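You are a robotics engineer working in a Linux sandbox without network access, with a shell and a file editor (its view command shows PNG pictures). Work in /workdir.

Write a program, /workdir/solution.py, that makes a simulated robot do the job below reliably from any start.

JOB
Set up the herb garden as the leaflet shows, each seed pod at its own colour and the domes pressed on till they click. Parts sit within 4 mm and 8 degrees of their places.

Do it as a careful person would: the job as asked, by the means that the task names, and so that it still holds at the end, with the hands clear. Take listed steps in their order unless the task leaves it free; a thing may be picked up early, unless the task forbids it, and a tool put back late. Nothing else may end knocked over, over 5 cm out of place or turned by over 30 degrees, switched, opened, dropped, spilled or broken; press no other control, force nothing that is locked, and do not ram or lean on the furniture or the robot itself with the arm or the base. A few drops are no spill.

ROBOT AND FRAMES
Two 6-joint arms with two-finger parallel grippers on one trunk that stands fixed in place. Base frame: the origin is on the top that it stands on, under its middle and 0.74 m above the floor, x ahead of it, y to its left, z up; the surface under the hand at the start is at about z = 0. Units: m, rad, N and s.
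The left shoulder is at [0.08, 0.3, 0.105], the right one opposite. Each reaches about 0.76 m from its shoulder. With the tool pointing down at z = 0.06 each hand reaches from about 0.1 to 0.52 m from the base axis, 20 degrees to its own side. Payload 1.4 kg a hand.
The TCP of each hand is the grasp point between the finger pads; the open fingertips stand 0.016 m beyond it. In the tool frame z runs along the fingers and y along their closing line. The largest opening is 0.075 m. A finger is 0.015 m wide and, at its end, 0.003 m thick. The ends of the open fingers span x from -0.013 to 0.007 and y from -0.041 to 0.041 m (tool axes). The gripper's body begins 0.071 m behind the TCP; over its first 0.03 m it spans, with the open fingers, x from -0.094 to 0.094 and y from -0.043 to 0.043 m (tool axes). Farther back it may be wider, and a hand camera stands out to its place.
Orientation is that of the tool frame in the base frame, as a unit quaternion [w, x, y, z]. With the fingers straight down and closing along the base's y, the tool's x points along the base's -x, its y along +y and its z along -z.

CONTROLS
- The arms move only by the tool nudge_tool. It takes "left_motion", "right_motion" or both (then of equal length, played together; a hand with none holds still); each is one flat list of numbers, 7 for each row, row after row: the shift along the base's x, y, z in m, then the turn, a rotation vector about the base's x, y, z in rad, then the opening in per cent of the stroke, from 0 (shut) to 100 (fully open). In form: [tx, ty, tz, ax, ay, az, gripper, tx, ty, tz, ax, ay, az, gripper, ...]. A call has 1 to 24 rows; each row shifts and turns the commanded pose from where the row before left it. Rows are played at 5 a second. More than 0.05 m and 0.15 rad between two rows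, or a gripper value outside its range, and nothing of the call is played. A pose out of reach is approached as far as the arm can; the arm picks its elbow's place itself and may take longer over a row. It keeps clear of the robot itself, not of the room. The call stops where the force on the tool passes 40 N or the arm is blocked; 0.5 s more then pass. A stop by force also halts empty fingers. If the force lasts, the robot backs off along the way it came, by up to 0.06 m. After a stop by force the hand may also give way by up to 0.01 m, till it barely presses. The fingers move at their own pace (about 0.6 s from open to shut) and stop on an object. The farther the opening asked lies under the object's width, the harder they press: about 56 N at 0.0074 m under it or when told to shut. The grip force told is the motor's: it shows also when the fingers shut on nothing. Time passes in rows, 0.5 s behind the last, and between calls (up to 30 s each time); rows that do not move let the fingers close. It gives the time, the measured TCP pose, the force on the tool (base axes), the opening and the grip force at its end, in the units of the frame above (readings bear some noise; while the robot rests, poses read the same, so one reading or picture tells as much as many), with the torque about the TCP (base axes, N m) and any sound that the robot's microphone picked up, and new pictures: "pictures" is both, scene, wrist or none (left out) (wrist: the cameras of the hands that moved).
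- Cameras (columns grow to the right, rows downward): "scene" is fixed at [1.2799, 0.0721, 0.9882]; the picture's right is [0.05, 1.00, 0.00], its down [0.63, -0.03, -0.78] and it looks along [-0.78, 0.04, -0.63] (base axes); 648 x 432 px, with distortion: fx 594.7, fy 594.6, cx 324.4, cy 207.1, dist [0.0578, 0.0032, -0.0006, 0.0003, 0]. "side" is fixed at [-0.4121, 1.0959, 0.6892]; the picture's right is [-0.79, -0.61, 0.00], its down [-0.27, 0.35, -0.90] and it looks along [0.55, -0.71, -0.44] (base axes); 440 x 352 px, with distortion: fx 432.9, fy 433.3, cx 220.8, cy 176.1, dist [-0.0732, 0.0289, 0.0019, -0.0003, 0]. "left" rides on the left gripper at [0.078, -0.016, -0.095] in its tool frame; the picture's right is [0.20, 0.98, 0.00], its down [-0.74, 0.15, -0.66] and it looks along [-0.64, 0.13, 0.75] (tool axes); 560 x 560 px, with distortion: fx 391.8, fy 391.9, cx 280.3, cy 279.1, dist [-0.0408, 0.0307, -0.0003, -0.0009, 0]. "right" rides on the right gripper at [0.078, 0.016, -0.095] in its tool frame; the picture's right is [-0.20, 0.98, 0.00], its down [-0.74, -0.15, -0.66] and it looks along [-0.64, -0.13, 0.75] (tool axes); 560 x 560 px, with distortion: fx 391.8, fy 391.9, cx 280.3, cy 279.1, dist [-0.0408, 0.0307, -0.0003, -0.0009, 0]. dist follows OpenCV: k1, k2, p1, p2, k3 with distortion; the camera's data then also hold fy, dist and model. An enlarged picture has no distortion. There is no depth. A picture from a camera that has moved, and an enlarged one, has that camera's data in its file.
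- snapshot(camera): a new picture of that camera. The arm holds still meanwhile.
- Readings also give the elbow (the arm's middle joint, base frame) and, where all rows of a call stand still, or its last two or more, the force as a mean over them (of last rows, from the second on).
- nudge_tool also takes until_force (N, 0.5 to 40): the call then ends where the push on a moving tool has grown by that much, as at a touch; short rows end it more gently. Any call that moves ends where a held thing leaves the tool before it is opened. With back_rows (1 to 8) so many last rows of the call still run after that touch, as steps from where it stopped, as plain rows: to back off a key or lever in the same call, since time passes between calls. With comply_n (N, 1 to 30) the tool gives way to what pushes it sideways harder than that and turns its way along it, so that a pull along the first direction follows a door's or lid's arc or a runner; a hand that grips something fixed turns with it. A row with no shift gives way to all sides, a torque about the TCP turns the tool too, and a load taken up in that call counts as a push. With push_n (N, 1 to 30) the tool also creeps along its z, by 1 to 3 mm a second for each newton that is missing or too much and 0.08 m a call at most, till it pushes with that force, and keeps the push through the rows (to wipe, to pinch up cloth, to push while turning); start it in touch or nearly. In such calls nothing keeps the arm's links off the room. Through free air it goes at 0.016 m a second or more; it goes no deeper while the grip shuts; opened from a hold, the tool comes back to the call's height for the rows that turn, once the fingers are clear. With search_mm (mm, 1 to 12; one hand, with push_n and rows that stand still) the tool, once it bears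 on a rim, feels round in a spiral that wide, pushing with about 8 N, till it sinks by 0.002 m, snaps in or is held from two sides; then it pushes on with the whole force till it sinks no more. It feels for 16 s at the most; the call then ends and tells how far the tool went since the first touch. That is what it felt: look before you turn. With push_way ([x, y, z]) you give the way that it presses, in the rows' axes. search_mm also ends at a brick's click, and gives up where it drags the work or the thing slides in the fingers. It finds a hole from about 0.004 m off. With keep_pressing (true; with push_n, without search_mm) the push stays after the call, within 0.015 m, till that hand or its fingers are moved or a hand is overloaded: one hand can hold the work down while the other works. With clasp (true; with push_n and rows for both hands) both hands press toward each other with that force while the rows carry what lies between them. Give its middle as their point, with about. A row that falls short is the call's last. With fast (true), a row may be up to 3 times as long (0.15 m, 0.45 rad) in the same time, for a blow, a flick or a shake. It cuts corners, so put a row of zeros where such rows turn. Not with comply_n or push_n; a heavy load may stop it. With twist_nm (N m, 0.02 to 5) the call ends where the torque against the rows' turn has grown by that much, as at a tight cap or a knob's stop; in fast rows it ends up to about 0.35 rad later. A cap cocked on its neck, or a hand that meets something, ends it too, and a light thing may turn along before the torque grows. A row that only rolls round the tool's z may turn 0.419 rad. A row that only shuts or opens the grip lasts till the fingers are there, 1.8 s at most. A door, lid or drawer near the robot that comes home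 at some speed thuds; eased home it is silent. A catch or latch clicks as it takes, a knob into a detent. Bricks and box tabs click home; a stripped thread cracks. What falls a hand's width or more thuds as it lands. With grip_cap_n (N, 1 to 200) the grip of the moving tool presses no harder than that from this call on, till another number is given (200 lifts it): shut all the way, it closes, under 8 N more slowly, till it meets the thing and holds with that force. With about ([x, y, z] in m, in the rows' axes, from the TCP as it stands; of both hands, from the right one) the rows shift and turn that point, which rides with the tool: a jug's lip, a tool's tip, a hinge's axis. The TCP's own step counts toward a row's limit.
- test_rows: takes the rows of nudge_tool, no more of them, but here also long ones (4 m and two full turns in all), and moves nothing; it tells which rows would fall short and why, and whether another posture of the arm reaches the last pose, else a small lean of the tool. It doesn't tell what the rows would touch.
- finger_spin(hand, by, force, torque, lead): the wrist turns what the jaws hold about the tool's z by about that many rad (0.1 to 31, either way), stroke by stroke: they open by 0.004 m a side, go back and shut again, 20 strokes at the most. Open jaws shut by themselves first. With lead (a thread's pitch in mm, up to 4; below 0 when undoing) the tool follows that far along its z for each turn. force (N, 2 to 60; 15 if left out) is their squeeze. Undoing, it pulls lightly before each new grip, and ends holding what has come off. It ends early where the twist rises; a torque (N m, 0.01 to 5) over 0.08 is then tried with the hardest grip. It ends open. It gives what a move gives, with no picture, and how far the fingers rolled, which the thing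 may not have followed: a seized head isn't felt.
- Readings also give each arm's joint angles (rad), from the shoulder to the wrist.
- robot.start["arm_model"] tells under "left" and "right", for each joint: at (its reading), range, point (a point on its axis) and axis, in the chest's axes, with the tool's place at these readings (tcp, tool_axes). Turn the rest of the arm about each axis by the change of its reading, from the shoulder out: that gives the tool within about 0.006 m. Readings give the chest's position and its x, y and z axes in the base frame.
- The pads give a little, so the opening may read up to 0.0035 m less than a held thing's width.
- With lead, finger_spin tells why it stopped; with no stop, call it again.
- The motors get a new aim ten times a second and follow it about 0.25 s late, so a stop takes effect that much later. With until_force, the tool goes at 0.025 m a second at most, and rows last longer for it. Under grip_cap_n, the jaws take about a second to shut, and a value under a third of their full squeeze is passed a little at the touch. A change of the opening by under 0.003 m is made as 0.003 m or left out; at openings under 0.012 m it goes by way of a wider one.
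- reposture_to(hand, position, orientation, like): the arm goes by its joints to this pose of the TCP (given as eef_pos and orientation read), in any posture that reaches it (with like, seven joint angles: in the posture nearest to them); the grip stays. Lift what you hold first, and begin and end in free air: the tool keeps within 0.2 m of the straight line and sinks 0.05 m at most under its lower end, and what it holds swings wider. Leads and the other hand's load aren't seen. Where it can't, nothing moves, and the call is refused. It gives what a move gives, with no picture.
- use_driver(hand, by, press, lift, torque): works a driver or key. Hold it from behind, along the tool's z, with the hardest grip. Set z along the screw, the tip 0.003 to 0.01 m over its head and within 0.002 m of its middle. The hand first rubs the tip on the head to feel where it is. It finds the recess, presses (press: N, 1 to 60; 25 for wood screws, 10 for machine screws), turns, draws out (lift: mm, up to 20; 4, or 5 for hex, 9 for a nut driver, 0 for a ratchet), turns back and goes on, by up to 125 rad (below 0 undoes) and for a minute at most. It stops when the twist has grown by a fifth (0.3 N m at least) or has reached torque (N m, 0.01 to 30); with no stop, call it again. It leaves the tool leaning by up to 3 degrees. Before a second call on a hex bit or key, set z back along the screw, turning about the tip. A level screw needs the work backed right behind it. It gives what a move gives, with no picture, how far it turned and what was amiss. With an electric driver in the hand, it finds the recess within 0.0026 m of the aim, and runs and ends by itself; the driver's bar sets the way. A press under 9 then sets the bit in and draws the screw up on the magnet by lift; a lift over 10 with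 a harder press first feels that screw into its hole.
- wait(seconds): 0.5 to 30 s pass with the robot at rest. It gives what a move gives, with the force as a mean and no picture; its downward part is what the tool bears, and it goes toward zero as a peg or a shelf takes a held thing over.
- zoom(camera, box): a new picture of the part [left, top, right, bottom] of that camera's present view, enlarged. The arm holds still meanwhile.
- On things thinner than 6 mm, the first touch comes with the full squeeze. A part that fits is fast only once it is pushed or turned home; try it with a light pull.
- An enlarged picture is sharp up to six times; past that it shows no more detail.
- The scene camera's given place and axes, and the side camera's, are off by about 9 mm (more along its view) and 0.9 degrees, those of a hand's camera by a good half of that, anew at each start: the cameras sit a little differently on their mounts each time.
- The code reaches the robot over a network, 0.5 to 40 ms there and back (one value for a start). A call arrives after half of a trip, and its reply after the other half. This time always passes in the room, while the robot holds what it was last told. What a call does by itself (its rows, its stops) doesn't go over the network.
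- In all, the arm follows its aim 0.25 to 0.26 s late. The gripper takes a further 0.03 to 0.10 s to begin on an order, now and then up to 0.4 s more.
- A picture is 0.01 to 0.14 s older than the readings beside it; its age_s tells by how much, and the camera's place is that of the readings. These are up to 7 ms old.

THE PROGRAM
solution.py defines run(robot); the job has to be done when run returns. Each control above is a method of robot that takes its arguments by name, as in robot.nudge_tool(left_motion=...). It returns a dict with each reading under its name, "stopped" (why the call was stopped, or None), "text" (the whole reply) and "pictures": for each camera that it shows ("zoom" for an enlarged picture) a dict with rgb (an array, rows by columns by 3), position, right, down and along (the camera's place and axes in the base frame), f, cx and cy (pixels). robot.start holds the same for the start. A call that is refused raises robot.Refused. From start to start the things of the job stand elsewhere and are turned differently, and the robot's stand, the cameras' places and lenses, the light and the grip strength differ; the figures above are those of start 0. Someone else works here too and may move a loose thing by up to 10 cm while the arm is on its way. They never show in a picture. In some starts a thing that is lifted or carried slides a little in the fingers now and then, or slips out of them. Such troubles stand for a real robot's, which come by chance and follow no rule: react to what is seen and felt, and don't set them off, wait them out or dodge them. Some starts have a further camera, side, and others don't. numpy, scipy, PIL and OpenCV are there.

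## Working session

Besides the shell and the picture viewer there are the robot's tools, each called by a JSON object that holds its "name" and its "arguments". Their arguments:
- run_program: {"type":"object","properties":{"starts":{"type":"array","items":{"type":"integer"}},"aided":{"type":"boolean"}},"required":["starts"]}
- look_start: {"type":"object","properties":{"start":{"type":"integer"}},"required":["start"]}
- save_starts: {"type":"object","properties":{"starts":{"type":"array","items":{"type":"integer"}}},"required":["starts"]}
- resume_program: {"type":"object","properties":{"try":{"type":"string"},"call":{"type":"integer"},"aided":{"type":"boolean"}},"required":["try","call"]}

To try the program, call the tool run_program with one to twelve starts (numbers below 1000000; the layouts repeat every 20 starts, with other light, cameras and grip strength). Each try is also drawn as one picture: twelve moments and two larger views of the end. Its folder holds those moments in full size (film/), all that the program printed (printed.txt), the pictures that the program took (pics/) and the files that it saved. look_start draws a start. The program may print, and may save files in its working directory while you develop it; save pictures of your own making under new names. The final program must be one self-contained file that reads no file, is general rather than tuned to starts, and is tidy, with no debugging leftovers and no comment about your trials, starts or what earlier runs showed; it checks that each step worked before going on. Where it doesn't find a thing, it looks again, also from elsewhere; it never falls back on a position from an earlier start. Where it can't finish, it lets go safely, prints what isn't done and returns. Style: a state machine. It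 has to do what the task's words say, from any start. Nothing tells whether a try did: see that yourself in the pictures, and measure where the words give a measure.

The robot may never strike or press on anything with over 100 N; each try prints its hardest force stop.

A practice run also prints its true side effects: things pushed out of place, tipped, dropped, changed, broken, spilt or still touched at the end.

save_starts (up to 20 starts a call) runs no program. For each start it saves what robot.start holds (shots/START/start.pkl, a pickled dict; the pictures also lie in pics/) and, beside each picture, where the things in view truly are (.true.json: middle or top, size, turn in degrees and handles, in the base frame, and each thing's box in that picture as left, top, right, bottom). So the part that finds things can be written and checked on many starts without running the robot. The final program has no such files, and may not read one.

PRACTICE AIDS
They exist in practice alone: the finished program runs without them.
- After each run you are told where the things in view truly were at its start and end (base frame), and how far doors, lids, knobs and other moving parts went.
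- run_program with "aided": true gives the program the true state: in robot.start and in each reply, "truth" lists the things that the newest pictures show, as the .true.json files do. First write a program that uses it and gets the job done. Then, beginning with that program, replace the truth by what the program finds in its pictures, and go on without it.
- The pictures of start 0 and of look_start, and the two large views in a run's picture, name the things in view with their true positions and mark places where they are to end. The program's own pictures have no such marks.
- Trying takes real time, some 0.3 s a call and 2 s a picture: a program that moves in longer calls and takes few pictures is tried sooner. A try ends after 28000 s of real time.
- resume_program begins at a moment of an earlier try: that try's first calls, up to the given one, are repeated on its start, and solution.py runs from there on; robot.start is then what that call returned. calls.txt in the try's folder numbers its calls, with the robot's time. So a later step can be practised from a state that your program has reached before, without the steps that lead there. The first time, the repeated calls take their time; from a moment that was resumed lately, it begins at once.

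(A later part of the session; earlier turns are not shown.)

```bash
cd /workdir && wc -l src/*.py && cat src/h_job.py
```

```text
   165 src/a_geometry.py
   339 src/b_shapes.py
   172 src/c_filter.py
   388 src/d_vision.py
   281 src/e_arm.py
   165 src/f_plan.py
   275 src/g_world.py
   481 src/h_job.py
  2266 total
# ----------------------------------------------------------------------------------------------
# The job.

MOST_SETBACKS = 10
MOST_PUSHES = 3
SEATED = 3 * MM            # the height over its seat up to which a part needs no push
NEARLY_SEATED = 4.5 * MM
ARM_GIVE = 3 * MM          # by which the readings overstate how deep a fingertip has pushed
TILTS = (45 * DEG, 75 * DEG)    # of the fingers against a part's axis: the most that is good, and that will do
SET_DOWN_FORCE = 5
CLICK_FORCES = (10, 16, 21, 26)
WIGGLES = (0, 1.4 * MM, 2 * MM)
LONGEST_SLIDE = 7 * MM     # of the fingers on a dome, after which it is taken anew


class State(Enum):
    SURVEY = auto()     # find the things
    CHOOSE = auto()     # take the leaflet's next step and plan it
    FIND = auto()       # look for what is missing
    REACH = auto()      # bring the fingers round the part
    GRASP = auto()      # shut them and lift
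    CARRY = auto()      # take the part over its seat
    ALIGN = auto()      # line it up
    INSERT = auto()     # lower it home
    SLIP_ON = auto()    # work a dome over its collar
    RELEASE = auto()    # let go and back off
    CHECK = auto()      # see whether it sits
    PRESS = auto()      # push it home from above
    RECOVER = auto()    # get clear after a trouble
    FINISH = auto()     # clear the hands and tell what is not done
    DONE = auto()


@dataclass(eq=False)
class Step:
    """One part of the leaflet: it goes to a seat on the part of an earlier step."""
    kind: str
    base: "Step" = None
    seat: tuple = (0, 0, 0)
    label: int = None         # a pod goes by the colour of this label
    part: Thing = None        # once it sits
    clicked: bool = False
    staged: bool = False      # whether it has been set down on the way
    pushes: int = 0           # with a fingertip, since the part was put in
    setbacks: int = 0

    def local(self):
        return pose(np.array(self.seat) * MM)

    def place(self):
        return self.base.part.frame.pose() @ self.local()

    def misfit(self, part):
        """How far a part lies to the side of the seat, how far above it, and how far it is turned."""
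        spec, offset = KINDS[self.kind], inverse(self.place()) @ part.frame.pose()
        turn = abs(heading(offset)) if spec.headings else 0.0
        return np.linalg.norm(apply(offset, spec.depth * MM * Z)[:2]), offset[2, 3], max(lean(offset), turn)

    def entered_by(self, part):
        """Whether a part is so placed that a push from above may take it home."""
        spec, (aside, height, turn) = KINDS[self.kind], self.misfit(part)
        return aside < 5 * MM and turn < 7 * DEG and -5 * MM < height < (spec.snug if spec.clicks else spec.depth + 2) * MM


def leaflet():
    tank = Step("tank")
    deck = Step("deck", tank, (0, 0, 66))
    pots = [Step("pot", deck, (*hole, -36.3)) for hole in POT_HOLES]
    post = Step("post", tank, (*SOCKET, 65.5))
    return [tank, Step("pump", tank, (*CRADLE, 7)), deck, Step("gauge", deck, (*GAUGE_HOLE, -44.2)), *pots,
            *(Step("pod", pot, (0, 0, 4), label) for label, pot in enumerate(pots)),
            *(Step("dome", pot, (0, 0, 46.3)) for pot in pots), post, Step("lamp", post, (0, 0, 116))]


def shows_grille(sight, side):
    """Whether a long face of the pump shows the bars of its grille."""
    across = np.linspace(-13, 13, 53)
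    points = np.array([[(15 * side, y, z) for y in across] for z in (10, 14, 18)]) * MM
    light = cv2.remap(sight.view.tones[..., 0], sight.pixels_of(points).astype(np.float32), None, cv2.INTER_LINEAR).mean(0)
    return abs((light - light.mean()) @ np.exp(2j * np.pi * across / 4.1)) / len(across) > 0.015


class Job:
    def __init__(self, robot):
        self.world = World(robot)
        self.rig, self.belief = self.world.rig, self.world.belief
        self.steps = leaflet()
        self.step, self.arm = self.steps[0], self.rig.arms[0]
        self.part = self.plan = self.trouble = None
        self.origin = None              # where the part last rested on the table
        self.base = self.goal = None    # it is on its way to this pose on this thing, or on the table
        self.spots = []                 # flat places where a part may be set down

    def run(self):
        state = State.SURVEY
        while state is not State.DONE:
            state = self.advance(state)

    def advance(self, state):
        clicks = self.rig.clicks
        try:
            following = getattr(self, state.name.lower())()
        except Trouble as trouble:
            self.trouble = trouble
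            self.step.setbacks += 1
            following = State.RECOVER if self.step.setbacks < MOST_SETBACKS + 4 else State.FINISH
        if self.rig.clicks > clicks and self.spec.clicks and state in (State.SLIP_ON, State.PRESS):
            self.step.clicked = True
        return following

    # What the states share.

    @property
    def spec(self):
        return KINDS[self.step.kind]

    def loose_parts(self):
        used = [step.part for step in self.steps]
        return [thing for thing in self.world.things if thing.kind == self.step.kind and thing not in used]

    def all_at_hand(self):
        return self.world.tank.found and bool(self.loose_parts())

    def target(self):
        return self.base.frame.pose() @ self.goal if self.base else self.goal

    def grasping(self, distance):
        """The tool's pose at a distance behind its grip on the part."""
        return backed(self.part.frame.pose() @ self.plan.tool, distance)

    def seating(self, height):
        """The tool's pose with the held part at a height over its goal."""
        return raised(self.target(), height) @ inverse(self.part.frame.link.value)

    def height(self):
        return self.step.misfit(self.part)[1]

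    def slide(self):
        """How far the pads are from where they were meant to hold the part."""
        return np.linalg.norm(apply(inverse(self.grasping(0)) @ self.arm.hand.pose(), PAD) - PAD)

    def unsettle(self, thing, shift_mm, turn_deg):
        """Allows for a thing having been pushed a little."""
        spin = turn_deg if KINDS[thing.kind].headings else 0
        self.world.loosen(thing, spread(shift_mm, (turn_deg, turn_deg, spin)))

    def look(self, may_be_hidden=False):
        """Takes pictures with the arms that are at work. They have to show the part and, near its seat, the garden."""
        world, part, other = self.world, self.part, self.rig.other(self.arm)
        near = self.base and np.linalg.norm((self.target() - part.frame.pose())[:2, 3]) < 40 * MM
        fits = [world.observe(self.rig.view(arm), part, *([world.tank] if near else []))
                for arm in ([self.arm] if parked(other) else [self.arm, other])]
        seen = {thing for fit in fits for thing in fit.seen}
        if near and any(fit.share(world.tank) > 0.15 for fit in fits) and not any(map(world.on_tank, seen - {part})):
            raise Unseen(world.tank)
        if part not in seen and (not may_be_hidden or any(fit.lacks(part) for fit in fits)):
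            raise Unseen(part)
        return next((fit for fit in fits[::-1] if part in fit.seen), fits[-1])

    def servo(self, goal, onward, point, tolerance):
        """Corrects and looks until a point of the tool is in line with its goal. Returns by how much it is still off."""
        for count in itertools.count():
            tool, hand = goal(), self.arm.hand.pose()
            miss = apply(hand, point) - apply(tool, point)
            aside, askew = np.linalg.norm(np.cross(miss, onward)), np.linalg.norm(rotvec((inverse(tool) @ hand)[:3, :3]))
            if count == 3 or (aside < tolerance * (1 + count / 4) and abs(miss @ onward) < 3 * MM and askew < 1.2 * DEG):
                return aside
            self.rig.settle(self.arm, tool, onward, point, 0.7 * tolerance)
            self.look(may_be_hidden=True)

    def put_back(self):
        self.base, self.goal = None, self.origin
        return State.CARRY

    def let_go(self):
        arm, part, level = self.arm, self.part, self.part.frame.pose()[2, 3]
        self.rig.ease(arm)
        arm.held = None
        part.frame.hang_on(self.base and self.base.frame)
        part.frame.link.value = raised(part.frame.link.value, min(level - part.frame.pose()[2, 3], 0))
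        self.unsettle(part, (1, 1, 1.5), 1.5)
        self.rig.open_to(arm, self.plan.grip.width * MM + PLAY)
        self.rig.withdraw(arm, backed(arm.hand.pose(), STANDOFF))

    # The states.

    def survey(self):
        self.world.survey()
        self.spots = [thing.frame.pose()[:3, 3] for thing in self.world.things if thing.kind == "dome"]
        return State.CHOOSE

    def choose(self):
        self.world.note_bounds()
        for step in self.steps:
            if step.part and not step.part.found:
                step.part = None
        step = next((step for step in self.steps if step.part is None), None)
        if step is None or step.setbacks >= MOST_SETBACKS:
            return State.FINISH
        if step is not self.step:
            self.step, self.part, self.origin, self.trouble = step, None, None, None
        if step.label is not None:
            step.kind = self.world.label_colours()[step.label] + " pod"
        if not self.all_at_hand():
            return State.FIND
        if step.base is None:
            step.part = self.world.tank
            return State.CHOOSE
        parts = sorted(self.loose_parts(), key=lambda thing: np.linalg.norm((thing.frame.pose() - step.place())[:3, 3]))
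        if step.entered_by(parts[0]) and (step.pushes < MOST_PUSHES or step.clicked):
            self.part, self.base, self.goal = parts[0], step.base.part, step.local()
            self.part.frame.hang_on(self.base.frame)
            return State.CHECK
        for steepest, self.base, self.part in itertools.product(TILTS, (step.base.part, None), parts):
            self.plan = self.plan_move(steepest)
            if self.plan:
                self.arm = self.plan.arm
                self.goal = inverse(self.base.frame.pose()) @ self.plan.goal if self.base else self.plan.goal
                return State.REACH
        step.setbacks += 3
        return State.FIND

    def plan_move(self, steepest):
        """Plans the part's way to its seat or, with no base, to where it can be taken anew."""
        spec, start, place = self.spec, self.part.frame.pose(), self.step.place()
        rooms = [self.world.room(arm, self.part, self.part.points()[:, 2].min()) for arm in self.rig.arms]
        if self.base:
            return plan_transfer(rooms, spec, start, place, spec.hover * MM, steepest, whim=float(self.step.setbacks > 1))
        here = np.r_[apply(start, np.array(spec.grips[0].point) * MM)[:2], rooms[0].floor]
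        spots = [here] if spec.flat or lean(start) > 45 * DEG else self.spots
        return plan_staging(rooms, spec, start, place, spots, steepest)

    def find(self):
        lost = [thing.middle() for thing in (self.world.tank, self.part, *self.world.everything)
                if thing and not thing.found and thing.kind in ("tank", self.step.kind)]
        near = next(place for place in (*lost, *self.spots, np.mean(WORK_AREA, 0)) if place[0] > WORK_AREA[0][0])
        hints = [(thing, None, thing.frame.pose()) for thing in self.world.everything]
        if self.step.base and self.world.tank.found:
            hints += [(thing, self.step.base.part.frame, raised(self.step.local(), height * MM))
                      for thing in self.world.everything if thing.kind == self.step.kind for height in {0, self.spec.snug}]
        fallen = [self.step.kind] if isinstance(self.trouble, Slipped) or self.step.setbacks >= 3 else []
        self.world.search(self.all_at_hand, near * [1, 1, 0.5], hints, fallen)
        if not self.all_at_hand():
            self.step.setbacks += 3
        if self.arm.held:
            return State.CARRY if self.world.tank.found else self.put_back()
        return State.CHOOSE

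    def reach(self):
        arm, part, planned = self.arm, self.part, self.part.frame.pose()
        self.world.park(self.rig.other(arm))
        arm.opening = self.plan.grip.width * MM + PLAY
        self.world.travel(arm, arm.joints_for(self.grasping(STANDOFF)))
        sight = self.look().seen[part]
        facing = unit(inverse(sight.relative())[:3, 3])[0]
        if part.kind == "pump" and abs(facing) > 0.3 and shows_grille(sight, np.sign(facing)) != (facing < 0):
            part.frame.turn_round()
        moved = log(inverse(planned) @ part.frame.pose())
        if np.linalg.norm(moved[:3]) > 20 * MM or np.linalg.norm(moved[3:]) > 12 * DEG:
            self.step.setbacks += 1
            return State.CHOOSE
        onward = self.grasping(0)[:3, 2]
        self.servo(lambda: self.grasping(STANDOFF), onward, PAD, 3 * MM)
        self.rig.glide(arm, self.grasping(0))
        self.look()
        if self.servo(lambda: self.grasping(0), onward, PAD, 2 * MM) > 4.5 * MM:
            raise Blocked
        return State.GRASP

    def grasp(self):
        arm, part, width = self.arm, self.part, self.plan.grip.width * MM
        if self.origin is None or not self.world.on_tank(part):
            self.origin = part.frame.pose()
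        part.frame.hang_on(arm.hand)
        self.rig.open_to(arm, 0, self.spec.squeeze)
        self.unsettle(part, 1.5, 1.5)
        self.look(may_be_hidden=True)
        if not width - 4.5 * MM < arm.width < width + 1.5 * MM or self.slide() > 6.5 * MM:
            raise Blocked
        arm.held, arm.least_width = part, min(0.6 * arm.width, arm.width - 3 * MM)
        self.step.clicked, self.step.pushes = False, 0
        self.rig.withdraw(arm, raised(arm.hand.pose(), LIFT))
        self.unsettle(part, 0.7, 1.5)
        self.look(may_be_hidden=True)
        return State.CARRY

    def carry(self):
        arm, goal = self.arm, self.goal
        for turn in filter(self.spec.turnable, np.array([0, 15, -15, 30, -30, 60, -60, 180, 0]) * DEG):
            self.goal = goal @ pose(rotation=rot(Z, turn))
            reachable = min(margin(arm.joints_for(self.seating(height))) for height in (0, self.plan.hover)) > 0.02
            if reachable:
                break
        if self.base and (not reachable or self.step.setbacks >= MOST_SETBACKS):
            return self.put_back()
        self.world.park(self.rig.other(arm))
        self.world.travel(arm, arm.joints_for(self.seating(self.plan.hover)))
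        self.unsettle(self.part, 0.5, 1)
        if self.base and self.spec.hides_seat:
            self.world.watch(self.rig.other(arm), self.target()[:3, 3])
        return State.ALIGN

    def align(self):
        in_hole = self.base or (not self.spec.flat and self.goal[2, 3] < 10 * MM)
        entry, tolerance = ((self.spec.depth + 5) * MM, 0.9 * MM) if in_hole else (6 * MM, 4 * MM)
        if self.look().lacks(self.base) and not self.spec.clicks:
            raise Unseen(self.base)
        self.servo(lambda: self.seating(max(self.plan.hover, entry)), -Z, self.part.frame.link.value[:3, 3], tolerance + 1.6 * MM)
        self.poise(entry, tolerance)
        return State.SLIP_ON if self.base and self.spec.clicks else State.INSERT

    def poise(self, height, tolerance):
        self.rig.glide(self.arm, self.seating(height))
        self.unsettle(self.part, 0.3, 0.3)
        self.look(may_be_hidden=True)
        self.servo(lambda: self.seating(height), -Z, self.part.frame.link.value[:3, 3], tolerance)

    def slip_on(self):
        """Lets the hand feel the dome over its collar. It is never lifted by much, since it might take its pot along."""
        arm, spec = self.arm, self.spec
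        for attempt in range(3):
            if attempt:
                self.rig.ease(arm)
                self.poise((spec.depth + 5) * MM, 1.2 * MM)
            self.rig.lower(arm, self.seating(spec.depth * MM))
            self.rig.press(arm, spec.push, search_mm=3)
            if self.sunk() < spec.snug * MM or self.slide() > LONGEST_SLIDE:
                break
        return State.RELEASE

    def insert(self):
        arm, spec, step = self.arm, self.spec, self.step
        if not self.base:
            self.rig.lower(arm, self.seating(2 * MM))
            self.rig.press(arm, SET_DOWN_FORCE)
            step.setbacks += step.staged
            step.staged = True
            return State.RELEASE
        for radius in WIGGLES:
            if radius:
                self.wiggle(radius)
            self.rig.lower(arm, self.seating(2 * MM))
            height = self.sunk()
            if spec.snug and height < spec.snug * MM and step.misfit(self.part)[0] < max(1.5 * MM, (spec.depth * MM - height) / 2):
                self.rig.press(arm, spec.push)
                self.sunk()
                return State.RELEASE
            if height < (spec.depth - 5) * MM:
                for force in (spec.push, min(spec.push + 10, spec.squeeze)):
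                    self.rig.press(arm, force)
                    if self.sunk() < NEARLY_SEATED:
                        break
                aside, height, _ = step.misfit(self.part)
                if (aside < 12 * MM and abs(height) < NEARLY_SEATED) or (step.setbacks and step.entered_by(self.part)):
                    return State.RELEASE
                break
        step.setbacks += 1
        self.rig.ease(arm)
        self.rig.withdraw(arm, raised(arm.hand.pose(), (spec.depth + 10) * MM - self.height()))
        self.unsettle(self.part, 1, 1.5)
        return State.CARRY

    def wiggle(self, radius):
        """Leads the part round in small circles while it sinks past the rim of its seat."""
        shares = np.linspace(0, 1, 22)
        heights = (self.spec.depth + 1 - 5 * shares) * MM
        offsets = [rot(Z, 7 * np.pi * share) @ X * radius * min(1.3 - 0.6 * share, 8 - 8 * share) for share in shares]
        path = [self.arm.joints_for(pose(offset) @ self.seating(height)) for offset, height in zip(offsets, heights)]
        if min(map(margin, path)) > 0:
            self.rig.follow(self.arm, path)

    def sunk(self):
        """How high the held part still is after a push, which may have slid the fingers along it."""
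        part = self.part
        self.unsettle(part, (0.7, 0.7, 2), 1)
        if 0 < -self.height() < LONGEST_SLIDES[2]:
            part.frame.link.value = part.frame.link.value @ pose(-self.height() * Z)
        if not KINDS[self.base.kind].large:
            self.unsettle(self.base, (1, 1, 0), 0.5)
        self.look(may_be_hidden=True)
        return self.height()

    def release(self):
        self.let_go()
        if not self.base:
            self.unsettle(self.part, 1, 3)
            self.part.frame.pin(None, self.goal, spread(99, (1, 1, 99)), pose(rotation=self.goal[:3, :3]))
        return State.CHECK

    def check(self):
        step, part = self.step, self.part
        if step.clicked:
            step.part = part
            part.frame.put(self.base.frame, step.local(), spread(0.7, (1, 1, 0)))
            return State.CHOOSE
        seen = part in self.look(may_be_hidden=True).seen
        if not self.base:
            return State.CHOOSE
        if not seen or not step.entered_by(part) or (self.height() > SEATED and not self.spec.clicks):
            self.unsettle(part, 1.5, 2)
            seen |= bool(self.world.inspect(part, (self.arm, self.rig.other(self.arm))))
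        if not seen:
            raise Unseen(part)
        low = self.height() < (NEARLY_SEATED if step.pushes == MOST_PUSHES else SEATED)
        pushed_enough = step.pushes >= (MOST_PUSHES if self.spec.clicks else bool(self.spec.snug))
        if step.entered_by(part) and low and pushed_enough:
            step.part = part
            seated = step.local() @ pose(rotation=rot(Z, heading(part.frame.link.value)))
            part.frame.pin(self.base.frame, seated, spread((2, 2, 0.5), (1, 1, 99)))
            return State.CHOOSE
        if step.entered_by(part) and step.pushes < MOST_PUSHES:
            return State.PRESS
        step.setbacks += 1
        return State.CHOOSE

    def press(self):
        part, clicks = self.part, self.rig.clicks
        top = np.array(self.spec.top) * MM
        self.step.pushes += 1
        arm, rotation = plan_press([self.world.room(arm) for arm in self.rig.arms], apply(part.frame.pose(), top))
        self.arm = arm

        def over(height):
            return pose(apply(part.frame.pose(), top) + height * Z, rotation) @ pose(-FINGERTIP)

        self.world.park(self.rig.other(arm))
        self.world.travel(arm, arm.joints_for(over(25 * MM)))
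        self.rig.open_to(arm, 0, 10)
        self.look()
        self.servo(lambda: over(10 * MM), -Z, FINGERTIP, 1.5 * MM)
        self.rig.lower(arm, over(2 * MM))
        for force in CLICK_FORCES if self.spec.clicks else (self.spec.push + 4 * self.step.pushes,):
            self.rig.press(arm, force)
            if self.rig.clicks > clicks or np.linalg.norm((over(0) - arm.hand.pose())[:2, 3]) > 6 * MM:
                break
        sunk = np.clip((over(0) - arm.hand.pose())[2, 3] - ARM_GIVE, 0, max(self.height(), 0))
        part.frame.link.value = raised(part.frame.link.value, -sunk)
        self.rig.ease(arm)
        self.rig.withdraw(arm, raised(arm.hand.pose(), 25 * MM))
        self.unsettle(part, (1, 1, 3), 3)
        return State.CHECK

    def recover(self):
        arm, part, trouble = self.arm, self.part, self.trouble
        unseen = trouble.args[0] if isinstance(trouble, Unseen) else None
        if isinstance(trouble, Slipped):
            arm.held = None
            self.world.lose(part)
        self.rig.ease(arm)
        if arm.held and unseen is part and not self.base:
            self.rig.lower(arm, self.seating(0))
            return State.RELEASE
        if part and part.frame.parent is arm.hand and not arm.held:
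            self.base = None
            self.let_go()
        elif arm.opening and not arm.held:
            self.rig.withdraw(arm, backed(arm.hand.pose(), STANDOFF / 2))
        self.world.rise(arm, max(arm.hand.pose()[2, 3] + 40 * MM, 0.2))
        if unseen and unseen is not arm.held:
            self.world.lose(unseen)
        if arm.held and unseen and unseen is not self.world.tank:
            return self.put_back()
        return State.FIND

    def finish(self):
        with contextlib.suppress(Trouble):
            if self.arm.held:
                self.base = None
                self.rig.lower(self.arm, raised(self.arm.hand.pose(), -self.part.points()[:, 2].min()))
                self.rig.press(self.arm, 4)
                self.let_go()
        for arm in self.rig.arms:
            with contextlib.suppress(Trouble):
                self.world.park(arm)
        left = [step.kind for step in self.steps if step.part is None]
        print("Not done: " + ", ".join(left) if left else "The herb garden is set up.")
        return State.DONE


def run(robot):
    Job(robot).run()
```

```bash
cd /workdir && cat src/g_world.py
```

```text
# ----------------------------------------------------------------------------------------------
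# Finding the things and keeping them in sight.

SURVEY_FLOOR = 0.16
WORK_AREA = np.array([0.12, -0.42, -2 * MM]), np.array([0.53, 0.7, 20 * MM])
# Where the left hand's camera looks, as x, y and roll; the right one mirrors it.
OUTLOOKS = ((0.33, 0.5, 60), (0.36, 0.3, 0), (0.28, 0.11, -90), (0.38, 0, -30), (0.24, -0.02, -30), (0.24, -0.17, -30))
WATCH_ROLL, WATCH_SLANT = 60 * DEG, 40 * DEG
LONGEST_SLIDES = np.array([7, 7, 10]) * MM    # of the fingers on a part that they still hold, along its axes


class World:
    def __init__(self, robot):
        self.belief = Filter()
        self.rig = Rig(robot, self.belief)
        self.everything = [Thing(kind, spec.shape, Frame(self.belief, None, self.belief.add(np.eye(4), np.zeros(6))))
                           for kind, spec in KINDS.items() for _ in range(spec.count)]
        self.tank = next(thing for thing in self.everything if thing.kind == "tank")
        self.label_votes = np.zeros((len(POT_HOLES), len(POD_COLOURS)))
        self.mirages = []    # kinds and places of what seemed a thing and was none
        self.bounds = ()     # two corners of where things have been seen on the table

    @property
    def things(self):
        """The things whose places are known."""
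        lost = [thing.frame for thing in self.everything if not thing.found]
        return [thing for thing in self.everything if not any(thing.frame.hangs_on(frame) for frame in lost)]

    def on_tank(self, thing):
        return thing.frame.hangs_on(self.tank.frame)

    def lose(self, thing):
        thing.frame.hang_on(None)
        thing.found = False

    def taken(self):
        return Solids([(thing.frame.pose(), thing.shape) for thing in self.things])

    def note_bounds(self):
        points = [point for thing in self.things if thing.frame.parent is None for point in thing.points()]
        if points:
            self.bounds = np.min([*self.bounds, *points], axis=0), np.max([*self.bounds, *points], axis=0)

    def room(self, arm, without=None, floor=20 * MM, alone=True):
        """The room that an arm has; alone, that is, once the other one is parked."""
        other = self.rig.other(arm)
        moving = [arm.hand] + ([without.frame] if without else [])
        things = [thing for thing in self.things if not any(thing.frame.hangs_on(frame) for frame in moving)]
        return Room(arm, things, other.placed_shapes(parking(other) if alone else other.joints), self.bounds or WORK_AREA, floor)

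    def travel(self, arm, goal, **options):
        """Goes along a route; where a leg falls short, it makes up for that before the next one."""
        if margin(goal) < 0:
            raise Blocked
        legs = self.room(arm, alone=False, **options).route(goal)
        for leg in legs:
            self.rig.sweep(arm, *leg)
            if leg is not legs[-1] and np.linalg.norm((arm.hand.pose() - arm.tool_at(leg[-1]))[:3, 3]) > 8 * MM:
                self.rig.sweep(arm, leg[-1])

    def rise(self, arm, height):
        self.rig.sweep(arm, *self.room(arm).climb(arm.joints, height))

    def park(self, arm, **options):
        if not parked(arm):
            self.travel(arm, parking(arm), **options)

    def watch(self, arm, point):
        """Points an arm's camera at a place from the side, for as long as the other arm works there."""
        q = self.room(arm, floor=0.1, alone=False).lookout(point, 0.25, WATCH_ROLL * arm.side, WATCH_SLANT)
        if q is not None:
            self.travel(arm, q)
            for each in self.rig.arms:
                self.belief.loosen(each.chain.link, np.full(6, 0.3 * DEG))

    def fit(self, view, things=None):
        things = self.things if things is None else things
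        return Fit(self.belief, view, things, [thing for thing in self.things if thing not in things])

    def hold_on(self, thing):
        """The point of a thing that lies between the pads, or None if it is in no hand."""
        held = any(thing.frame.parent is arm.hand for arm in self.rig.arms)
        return apply(inverse(thing.frame.link.value), PAD) if held else None

    def loosen(self, thing, sigma):
        hold = self.hold_on(thing)
        self.belief.loosen(thing.frame.link, sigma, pivot=np.zeros(3) if hold is None else hold)

    def observe(self, view, *wanted):
        """Fits all things to a view. Wanted ones that fit poorly are also sought somewhat farther off."""
        before, holds = self.belief.state(), {thing: self.hold_on(thing) for thing in wanted}
        fit = self.fit(view)
        for thing, scale in itertools.product(wanted, (1, 2.2)):
            spec, held = KINDS[thing.kind], holds[thing] is not None
            if fit.share(thing) and fit.support(thing) < spec.convincing:
                first = self.belief.state()
                self.belief.restore(before)
                self.loosen(thing, scale * spec.doubt(held, thing.frame.parent is None))
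                loosened, second = self.belief.state(), self.fit(view)
                likely = not held or np.linalg.norm((self.hold_on(thing) - holds[thing]) / LONGEST_SLIDES) < 1
                if likely and second.support(thing) > max(fit.support(thing) + 0.08, min(0.9 * spec.convincing, 0.52)):
                    fit, before = second, loosened
                else:
                    self.belief.restore(first)
        for thing, sight in fit.seen.items():
            if thing.kind == "deck":
                self.read_labels(sight)
        return fit

    def read_labels(self, sight):
        layers = DIRECTIONS + np.array([COLOUR_NAMES.index(colour) for colour in POD_COLOURS])
        for spot, pixel in zip(sight.spots_shown, sight.pixels[len(sight.shown):]):
            if sight.thing.shape.colours[spot] == "label":
                hole = np.abs(np.array(POT_HOLES)[:, 1] * MM - sight.thing.shape.spots[spot, 1]).argmin()
                self.label_votes[hole] += sight.view.evidence(layers, pixel, 1.0)

    def label_colours(self):
        """The colours of the deck's labels, hole by hole."""
        votes = self.label_votes / np.maximum(self.label_votes.sum(1, keepdims=True), 1)
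        return [POD_COLOURS[k] for k in linear_sum_assignment(-votes)[1]]

    def calibrate(self, arm):
        """Finds from the fingers in its picture how the hand's camera sits and what colour cast it has."""
        view = self.rig.view(arm)
        Fit(self.belief, view, [Thing("gripper", gripper_shape(arm.width), arm.hand)])
        grey = np.median(view.rgb[2::4, 2::4][view.covered], axis=0) + 1
        arm.balance = GRIPPER_GREY * grey.mean() / grey

    @contextlib.contextmanager
    def glance(self, arm, point, distance, roll, floor=SURVEY_FLOOR):
        """Points the hand's camera at a place and gives a list with the view, which is empty if it can't get there."""
        q, views = self.room(arm, floor=floor).lookout(point, distance, roll), []
        if q is not None:
            self.park(self.rig.other(arm), floor=floor)
            self.travel(arm, q, floor=floor)
            views.append(self.rig.view(arm, keep=True))
        try:
            yield views
        finally:
            for view in views:
                self.belief.remove(view.camera.parent.link)

    def outlooks(self):
        return [(arm, np.array([x, y * arm.side, 0.03]), 0.36, roll * arm.side * DEG)
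                for arm in self.rig.arms for x, y, roll in OUTLOOKS if y * arm.side > WORK_AREA[0][1]]

    def survey(self):
        """Looks the table over from above with both hands and finds what things these views show."""
        for arm in self.rig.arms:
            self.rise(arm, 0.22)
            self.rig.sweep(arm, parking(arm))
            self.calibrate(arm)
        with contextlib.ExitStack() as glances:
            views = [view for outlook in self.outlooks() for view in glances.enter_context(self.glance(*outlook))]
            for kind in KINDS:
                self.discover(kind, views)

    def search(self, enough, near, hints, fallen):
        """Looks for the missing things, first around a place and then everywhere, until enough are found.

        hints are rows of a thing, a frame and a pose in it where that thing may well be.
        Things of the fallen kinds are also sought lying down."""
        tops = [thing.points()[:, 2].max() for thing in self.everything if self.on_tank(thing) and not self.tank.found]
        floor = max([SURVEY_FLOOR] + tops)
        arms = sorted(self.rig.arms, key=lambda arm: np.linalg.norm(arm.foot.pose()[:3, 3] - near) + 0.2 * bool(arm.held))
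        outlooks = [(arm, near, 0.3, RANDOM.choice((-60, 0, 60)) * DEG) for arm in (arms[0], *arms)]
        outlooks += sorted(self.outlooks(), key=lambda outlook: np.linalg.norm(outlook[1] - near))
        for outlook in outlooks:
            with self.glance(*outlook, floor) as views:
                for view in views:
                    self.review(view)
                    self.follow_up(hints, view)
                new = [thing for kind in KINDS for thing in self.discover(kind, views)]
                new += [thing for kind in fallen for thing in self.discover(kind, views, fallen=True)]
            for thing in new:
                self.confirm(thing, (outlook[0], self.rig.other(outlook[0])), floor)
            if views and enough():
                return
        self.mirages.clear()

    def follow_up(self, hints, view):
        for thing, parent, local in hints:
            middle = apply((parent.pose() if parent else np.eye(4)) @ local, thing.shape.extent()[0])
            if not thing.found and self.free_for(thing, middle):
                self.adopt(thing, parent, local, view, [view])

    def inspect(self, thing, arms, floor=0.1):
        """How well a look from a new side, by the first arm that gets one, bears a thing out; None if there is none."""
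        for arm in arms:
            distance, roll = 0.16 + 1.5 * thing.shape.extent()[1], RANDOM.choice((-60, 60)) * DEG
            with self.glance(arm, thing.middle(), distance, roll, floor) as views:
                for fit in [self.observe(view, thing) for view in views]:
                    if fit.share(thing) > 0.2:
                        return fit.support(thing)
        return None

    def confirm(self, thing, arms, floor):
        """Forgets a thing that one view has shown if a view from elsewhere does not bear it out."""
        middle, support = thing.middle(), self.inspect(thing, arms, floor)
        if support is not None and support < 0.8 * KINDS[thing.kind].convincing:
            self.mirages.append((thing.kind, middle))
            self.lose(thing)
            thing.frame.put(None, np.eye(4), np.zeros(6))

    def free_for(self, thing, middle):
        """Whether no other thing of its kind is known to be at this place."""
        return all(np.linalg.norm(other.middle() - middle) > 20 * MM for other in self.things if other.kind == thing.kind)

    def review(self, view):
        """Gives up the loose things that a view should show plainly and does not."""
        fit = self.observe(view)
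        for thing in fit.missed:
            if thing.frame.parent is None and fit.share(thing) > 0.5:
                self.lose(thing)

    def discover(self, kind, views, fallen=False):
        """Scans views for the missing things of a kind. Takes up and returns those that all the views bear out."""
        spec, taken = KINDS[kind], self.taken()
        missing = [thing for thing in self.everything if thing.kind == kind and not thing.found]
        candidates, new, tries = [], [], 6 + 2 * len(missing)
        for view, (rest, low, high) in itertools.product(views, self.haunts(kind, fallen) if missing else ()):
            scan = Scan(spec.shape, view, rest, spec.headings if abs(rest[2, 2]) > 0.99 else 2 * np.pi)
            candidates += [(score, inverse(view.camera.pose()) @ place, view, rest, (low[2] + high[2]) / 2)
                           for score, place in scan.best(low, high, taken, 2 + len(missing))]
        for _, seen, view, *resting in sorted(candidates, key=lambda item: -item[0]):
            middle = apply(view.camera.pose() @ seen, spec.shape.extent()[0])
            refuted = any(other == kind and np.linalg.norm(place - middle) < 12 * MM for other, place in self.mirages)
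            if len(new) < len(missing) and tries and not refuted and self.taken().distance(middle[None])[0] > 4 * MM:
                tries -= 1
                if self.adopt(missing[len(new)], view.camera, seen, view, views, resting):
                    new.append(missing[len(new)])
        return new

    def haunts(self, kind, fallen):
        """Rows of an attitude in which a kind of thing may rest and two corners of where it may do so."""
        spec, (low, high) = KINDS[kind], np.array(WORK_AREA)
        if spec.large:
            low[2] = high[2] = 0 if kind == "tank" else 12 * MM
        if not fallen:
            return [(np.eye(4), low, high)]
        rows = [(rest, low, high) for rest in spec.rests()]
        for deck in self.things:
            if deck.kind == "deck" and self.on_tank(deck) and not spec.large:
                corners = deck.points().min(0), deck.points().max(0)
                corners[0][2], corners[1][2] = deck.frame.pose()[2, 3] + np.array([2, 12]) * MM
                rows += [(rest, *corners) for rest in (np.eye(4), *spec.rests())]
        return rows

    def adopt(self, thing, parent, local, first, views, resting=None):
        """Takes a thing up at a pose in some frame, if a first view and then the others bear that out.

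        resting is its attitude and the height of what it rests on."""
        belief, spec, frame, before = self.belief, KINDS[thing.kind], thing.frame, self.belief.state()
        tilt = 3 if resting or spec.large else 6
        frame.put(parent, local, spread(7 if resting else 3, (tilt, tilt, 4 if spec.headings else 0.1)))
        frame.hang_on(None)
        if resting:
            rest, height = resting
            place = frame.pose() @ inverse(rest)
            level = pose((*place[:2, 3], height), rot(Z, heading(place))) @ rest
            tilt = 0.4 if rest[2, 2] > 0.99 else 3
            frame.pin(None, level, spread((99, 99, 0.5 if thing is self.tank else 7), (tilt, tilt, 99)), rest)
        thing.found, evidence = True, []
        for view in sorted(views, key=lambda view: view is not first):
            fit = self.fit(view, [thing])
            if view is first and fit.support(thing) < spec.convincing:
                break
            evidence.append(fit.share(thing) * np.array([1, fit.support(thing), fit.tint(thing)]))
        share, support, tint = sum(evidence, np.zeros(3))
        thing.found = share > 0.35 and support > 0.7 * spec.convincing * share and tint > 0.2 * share
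        if not thing.found:
            belief.restore(before)
        return thing.found
```

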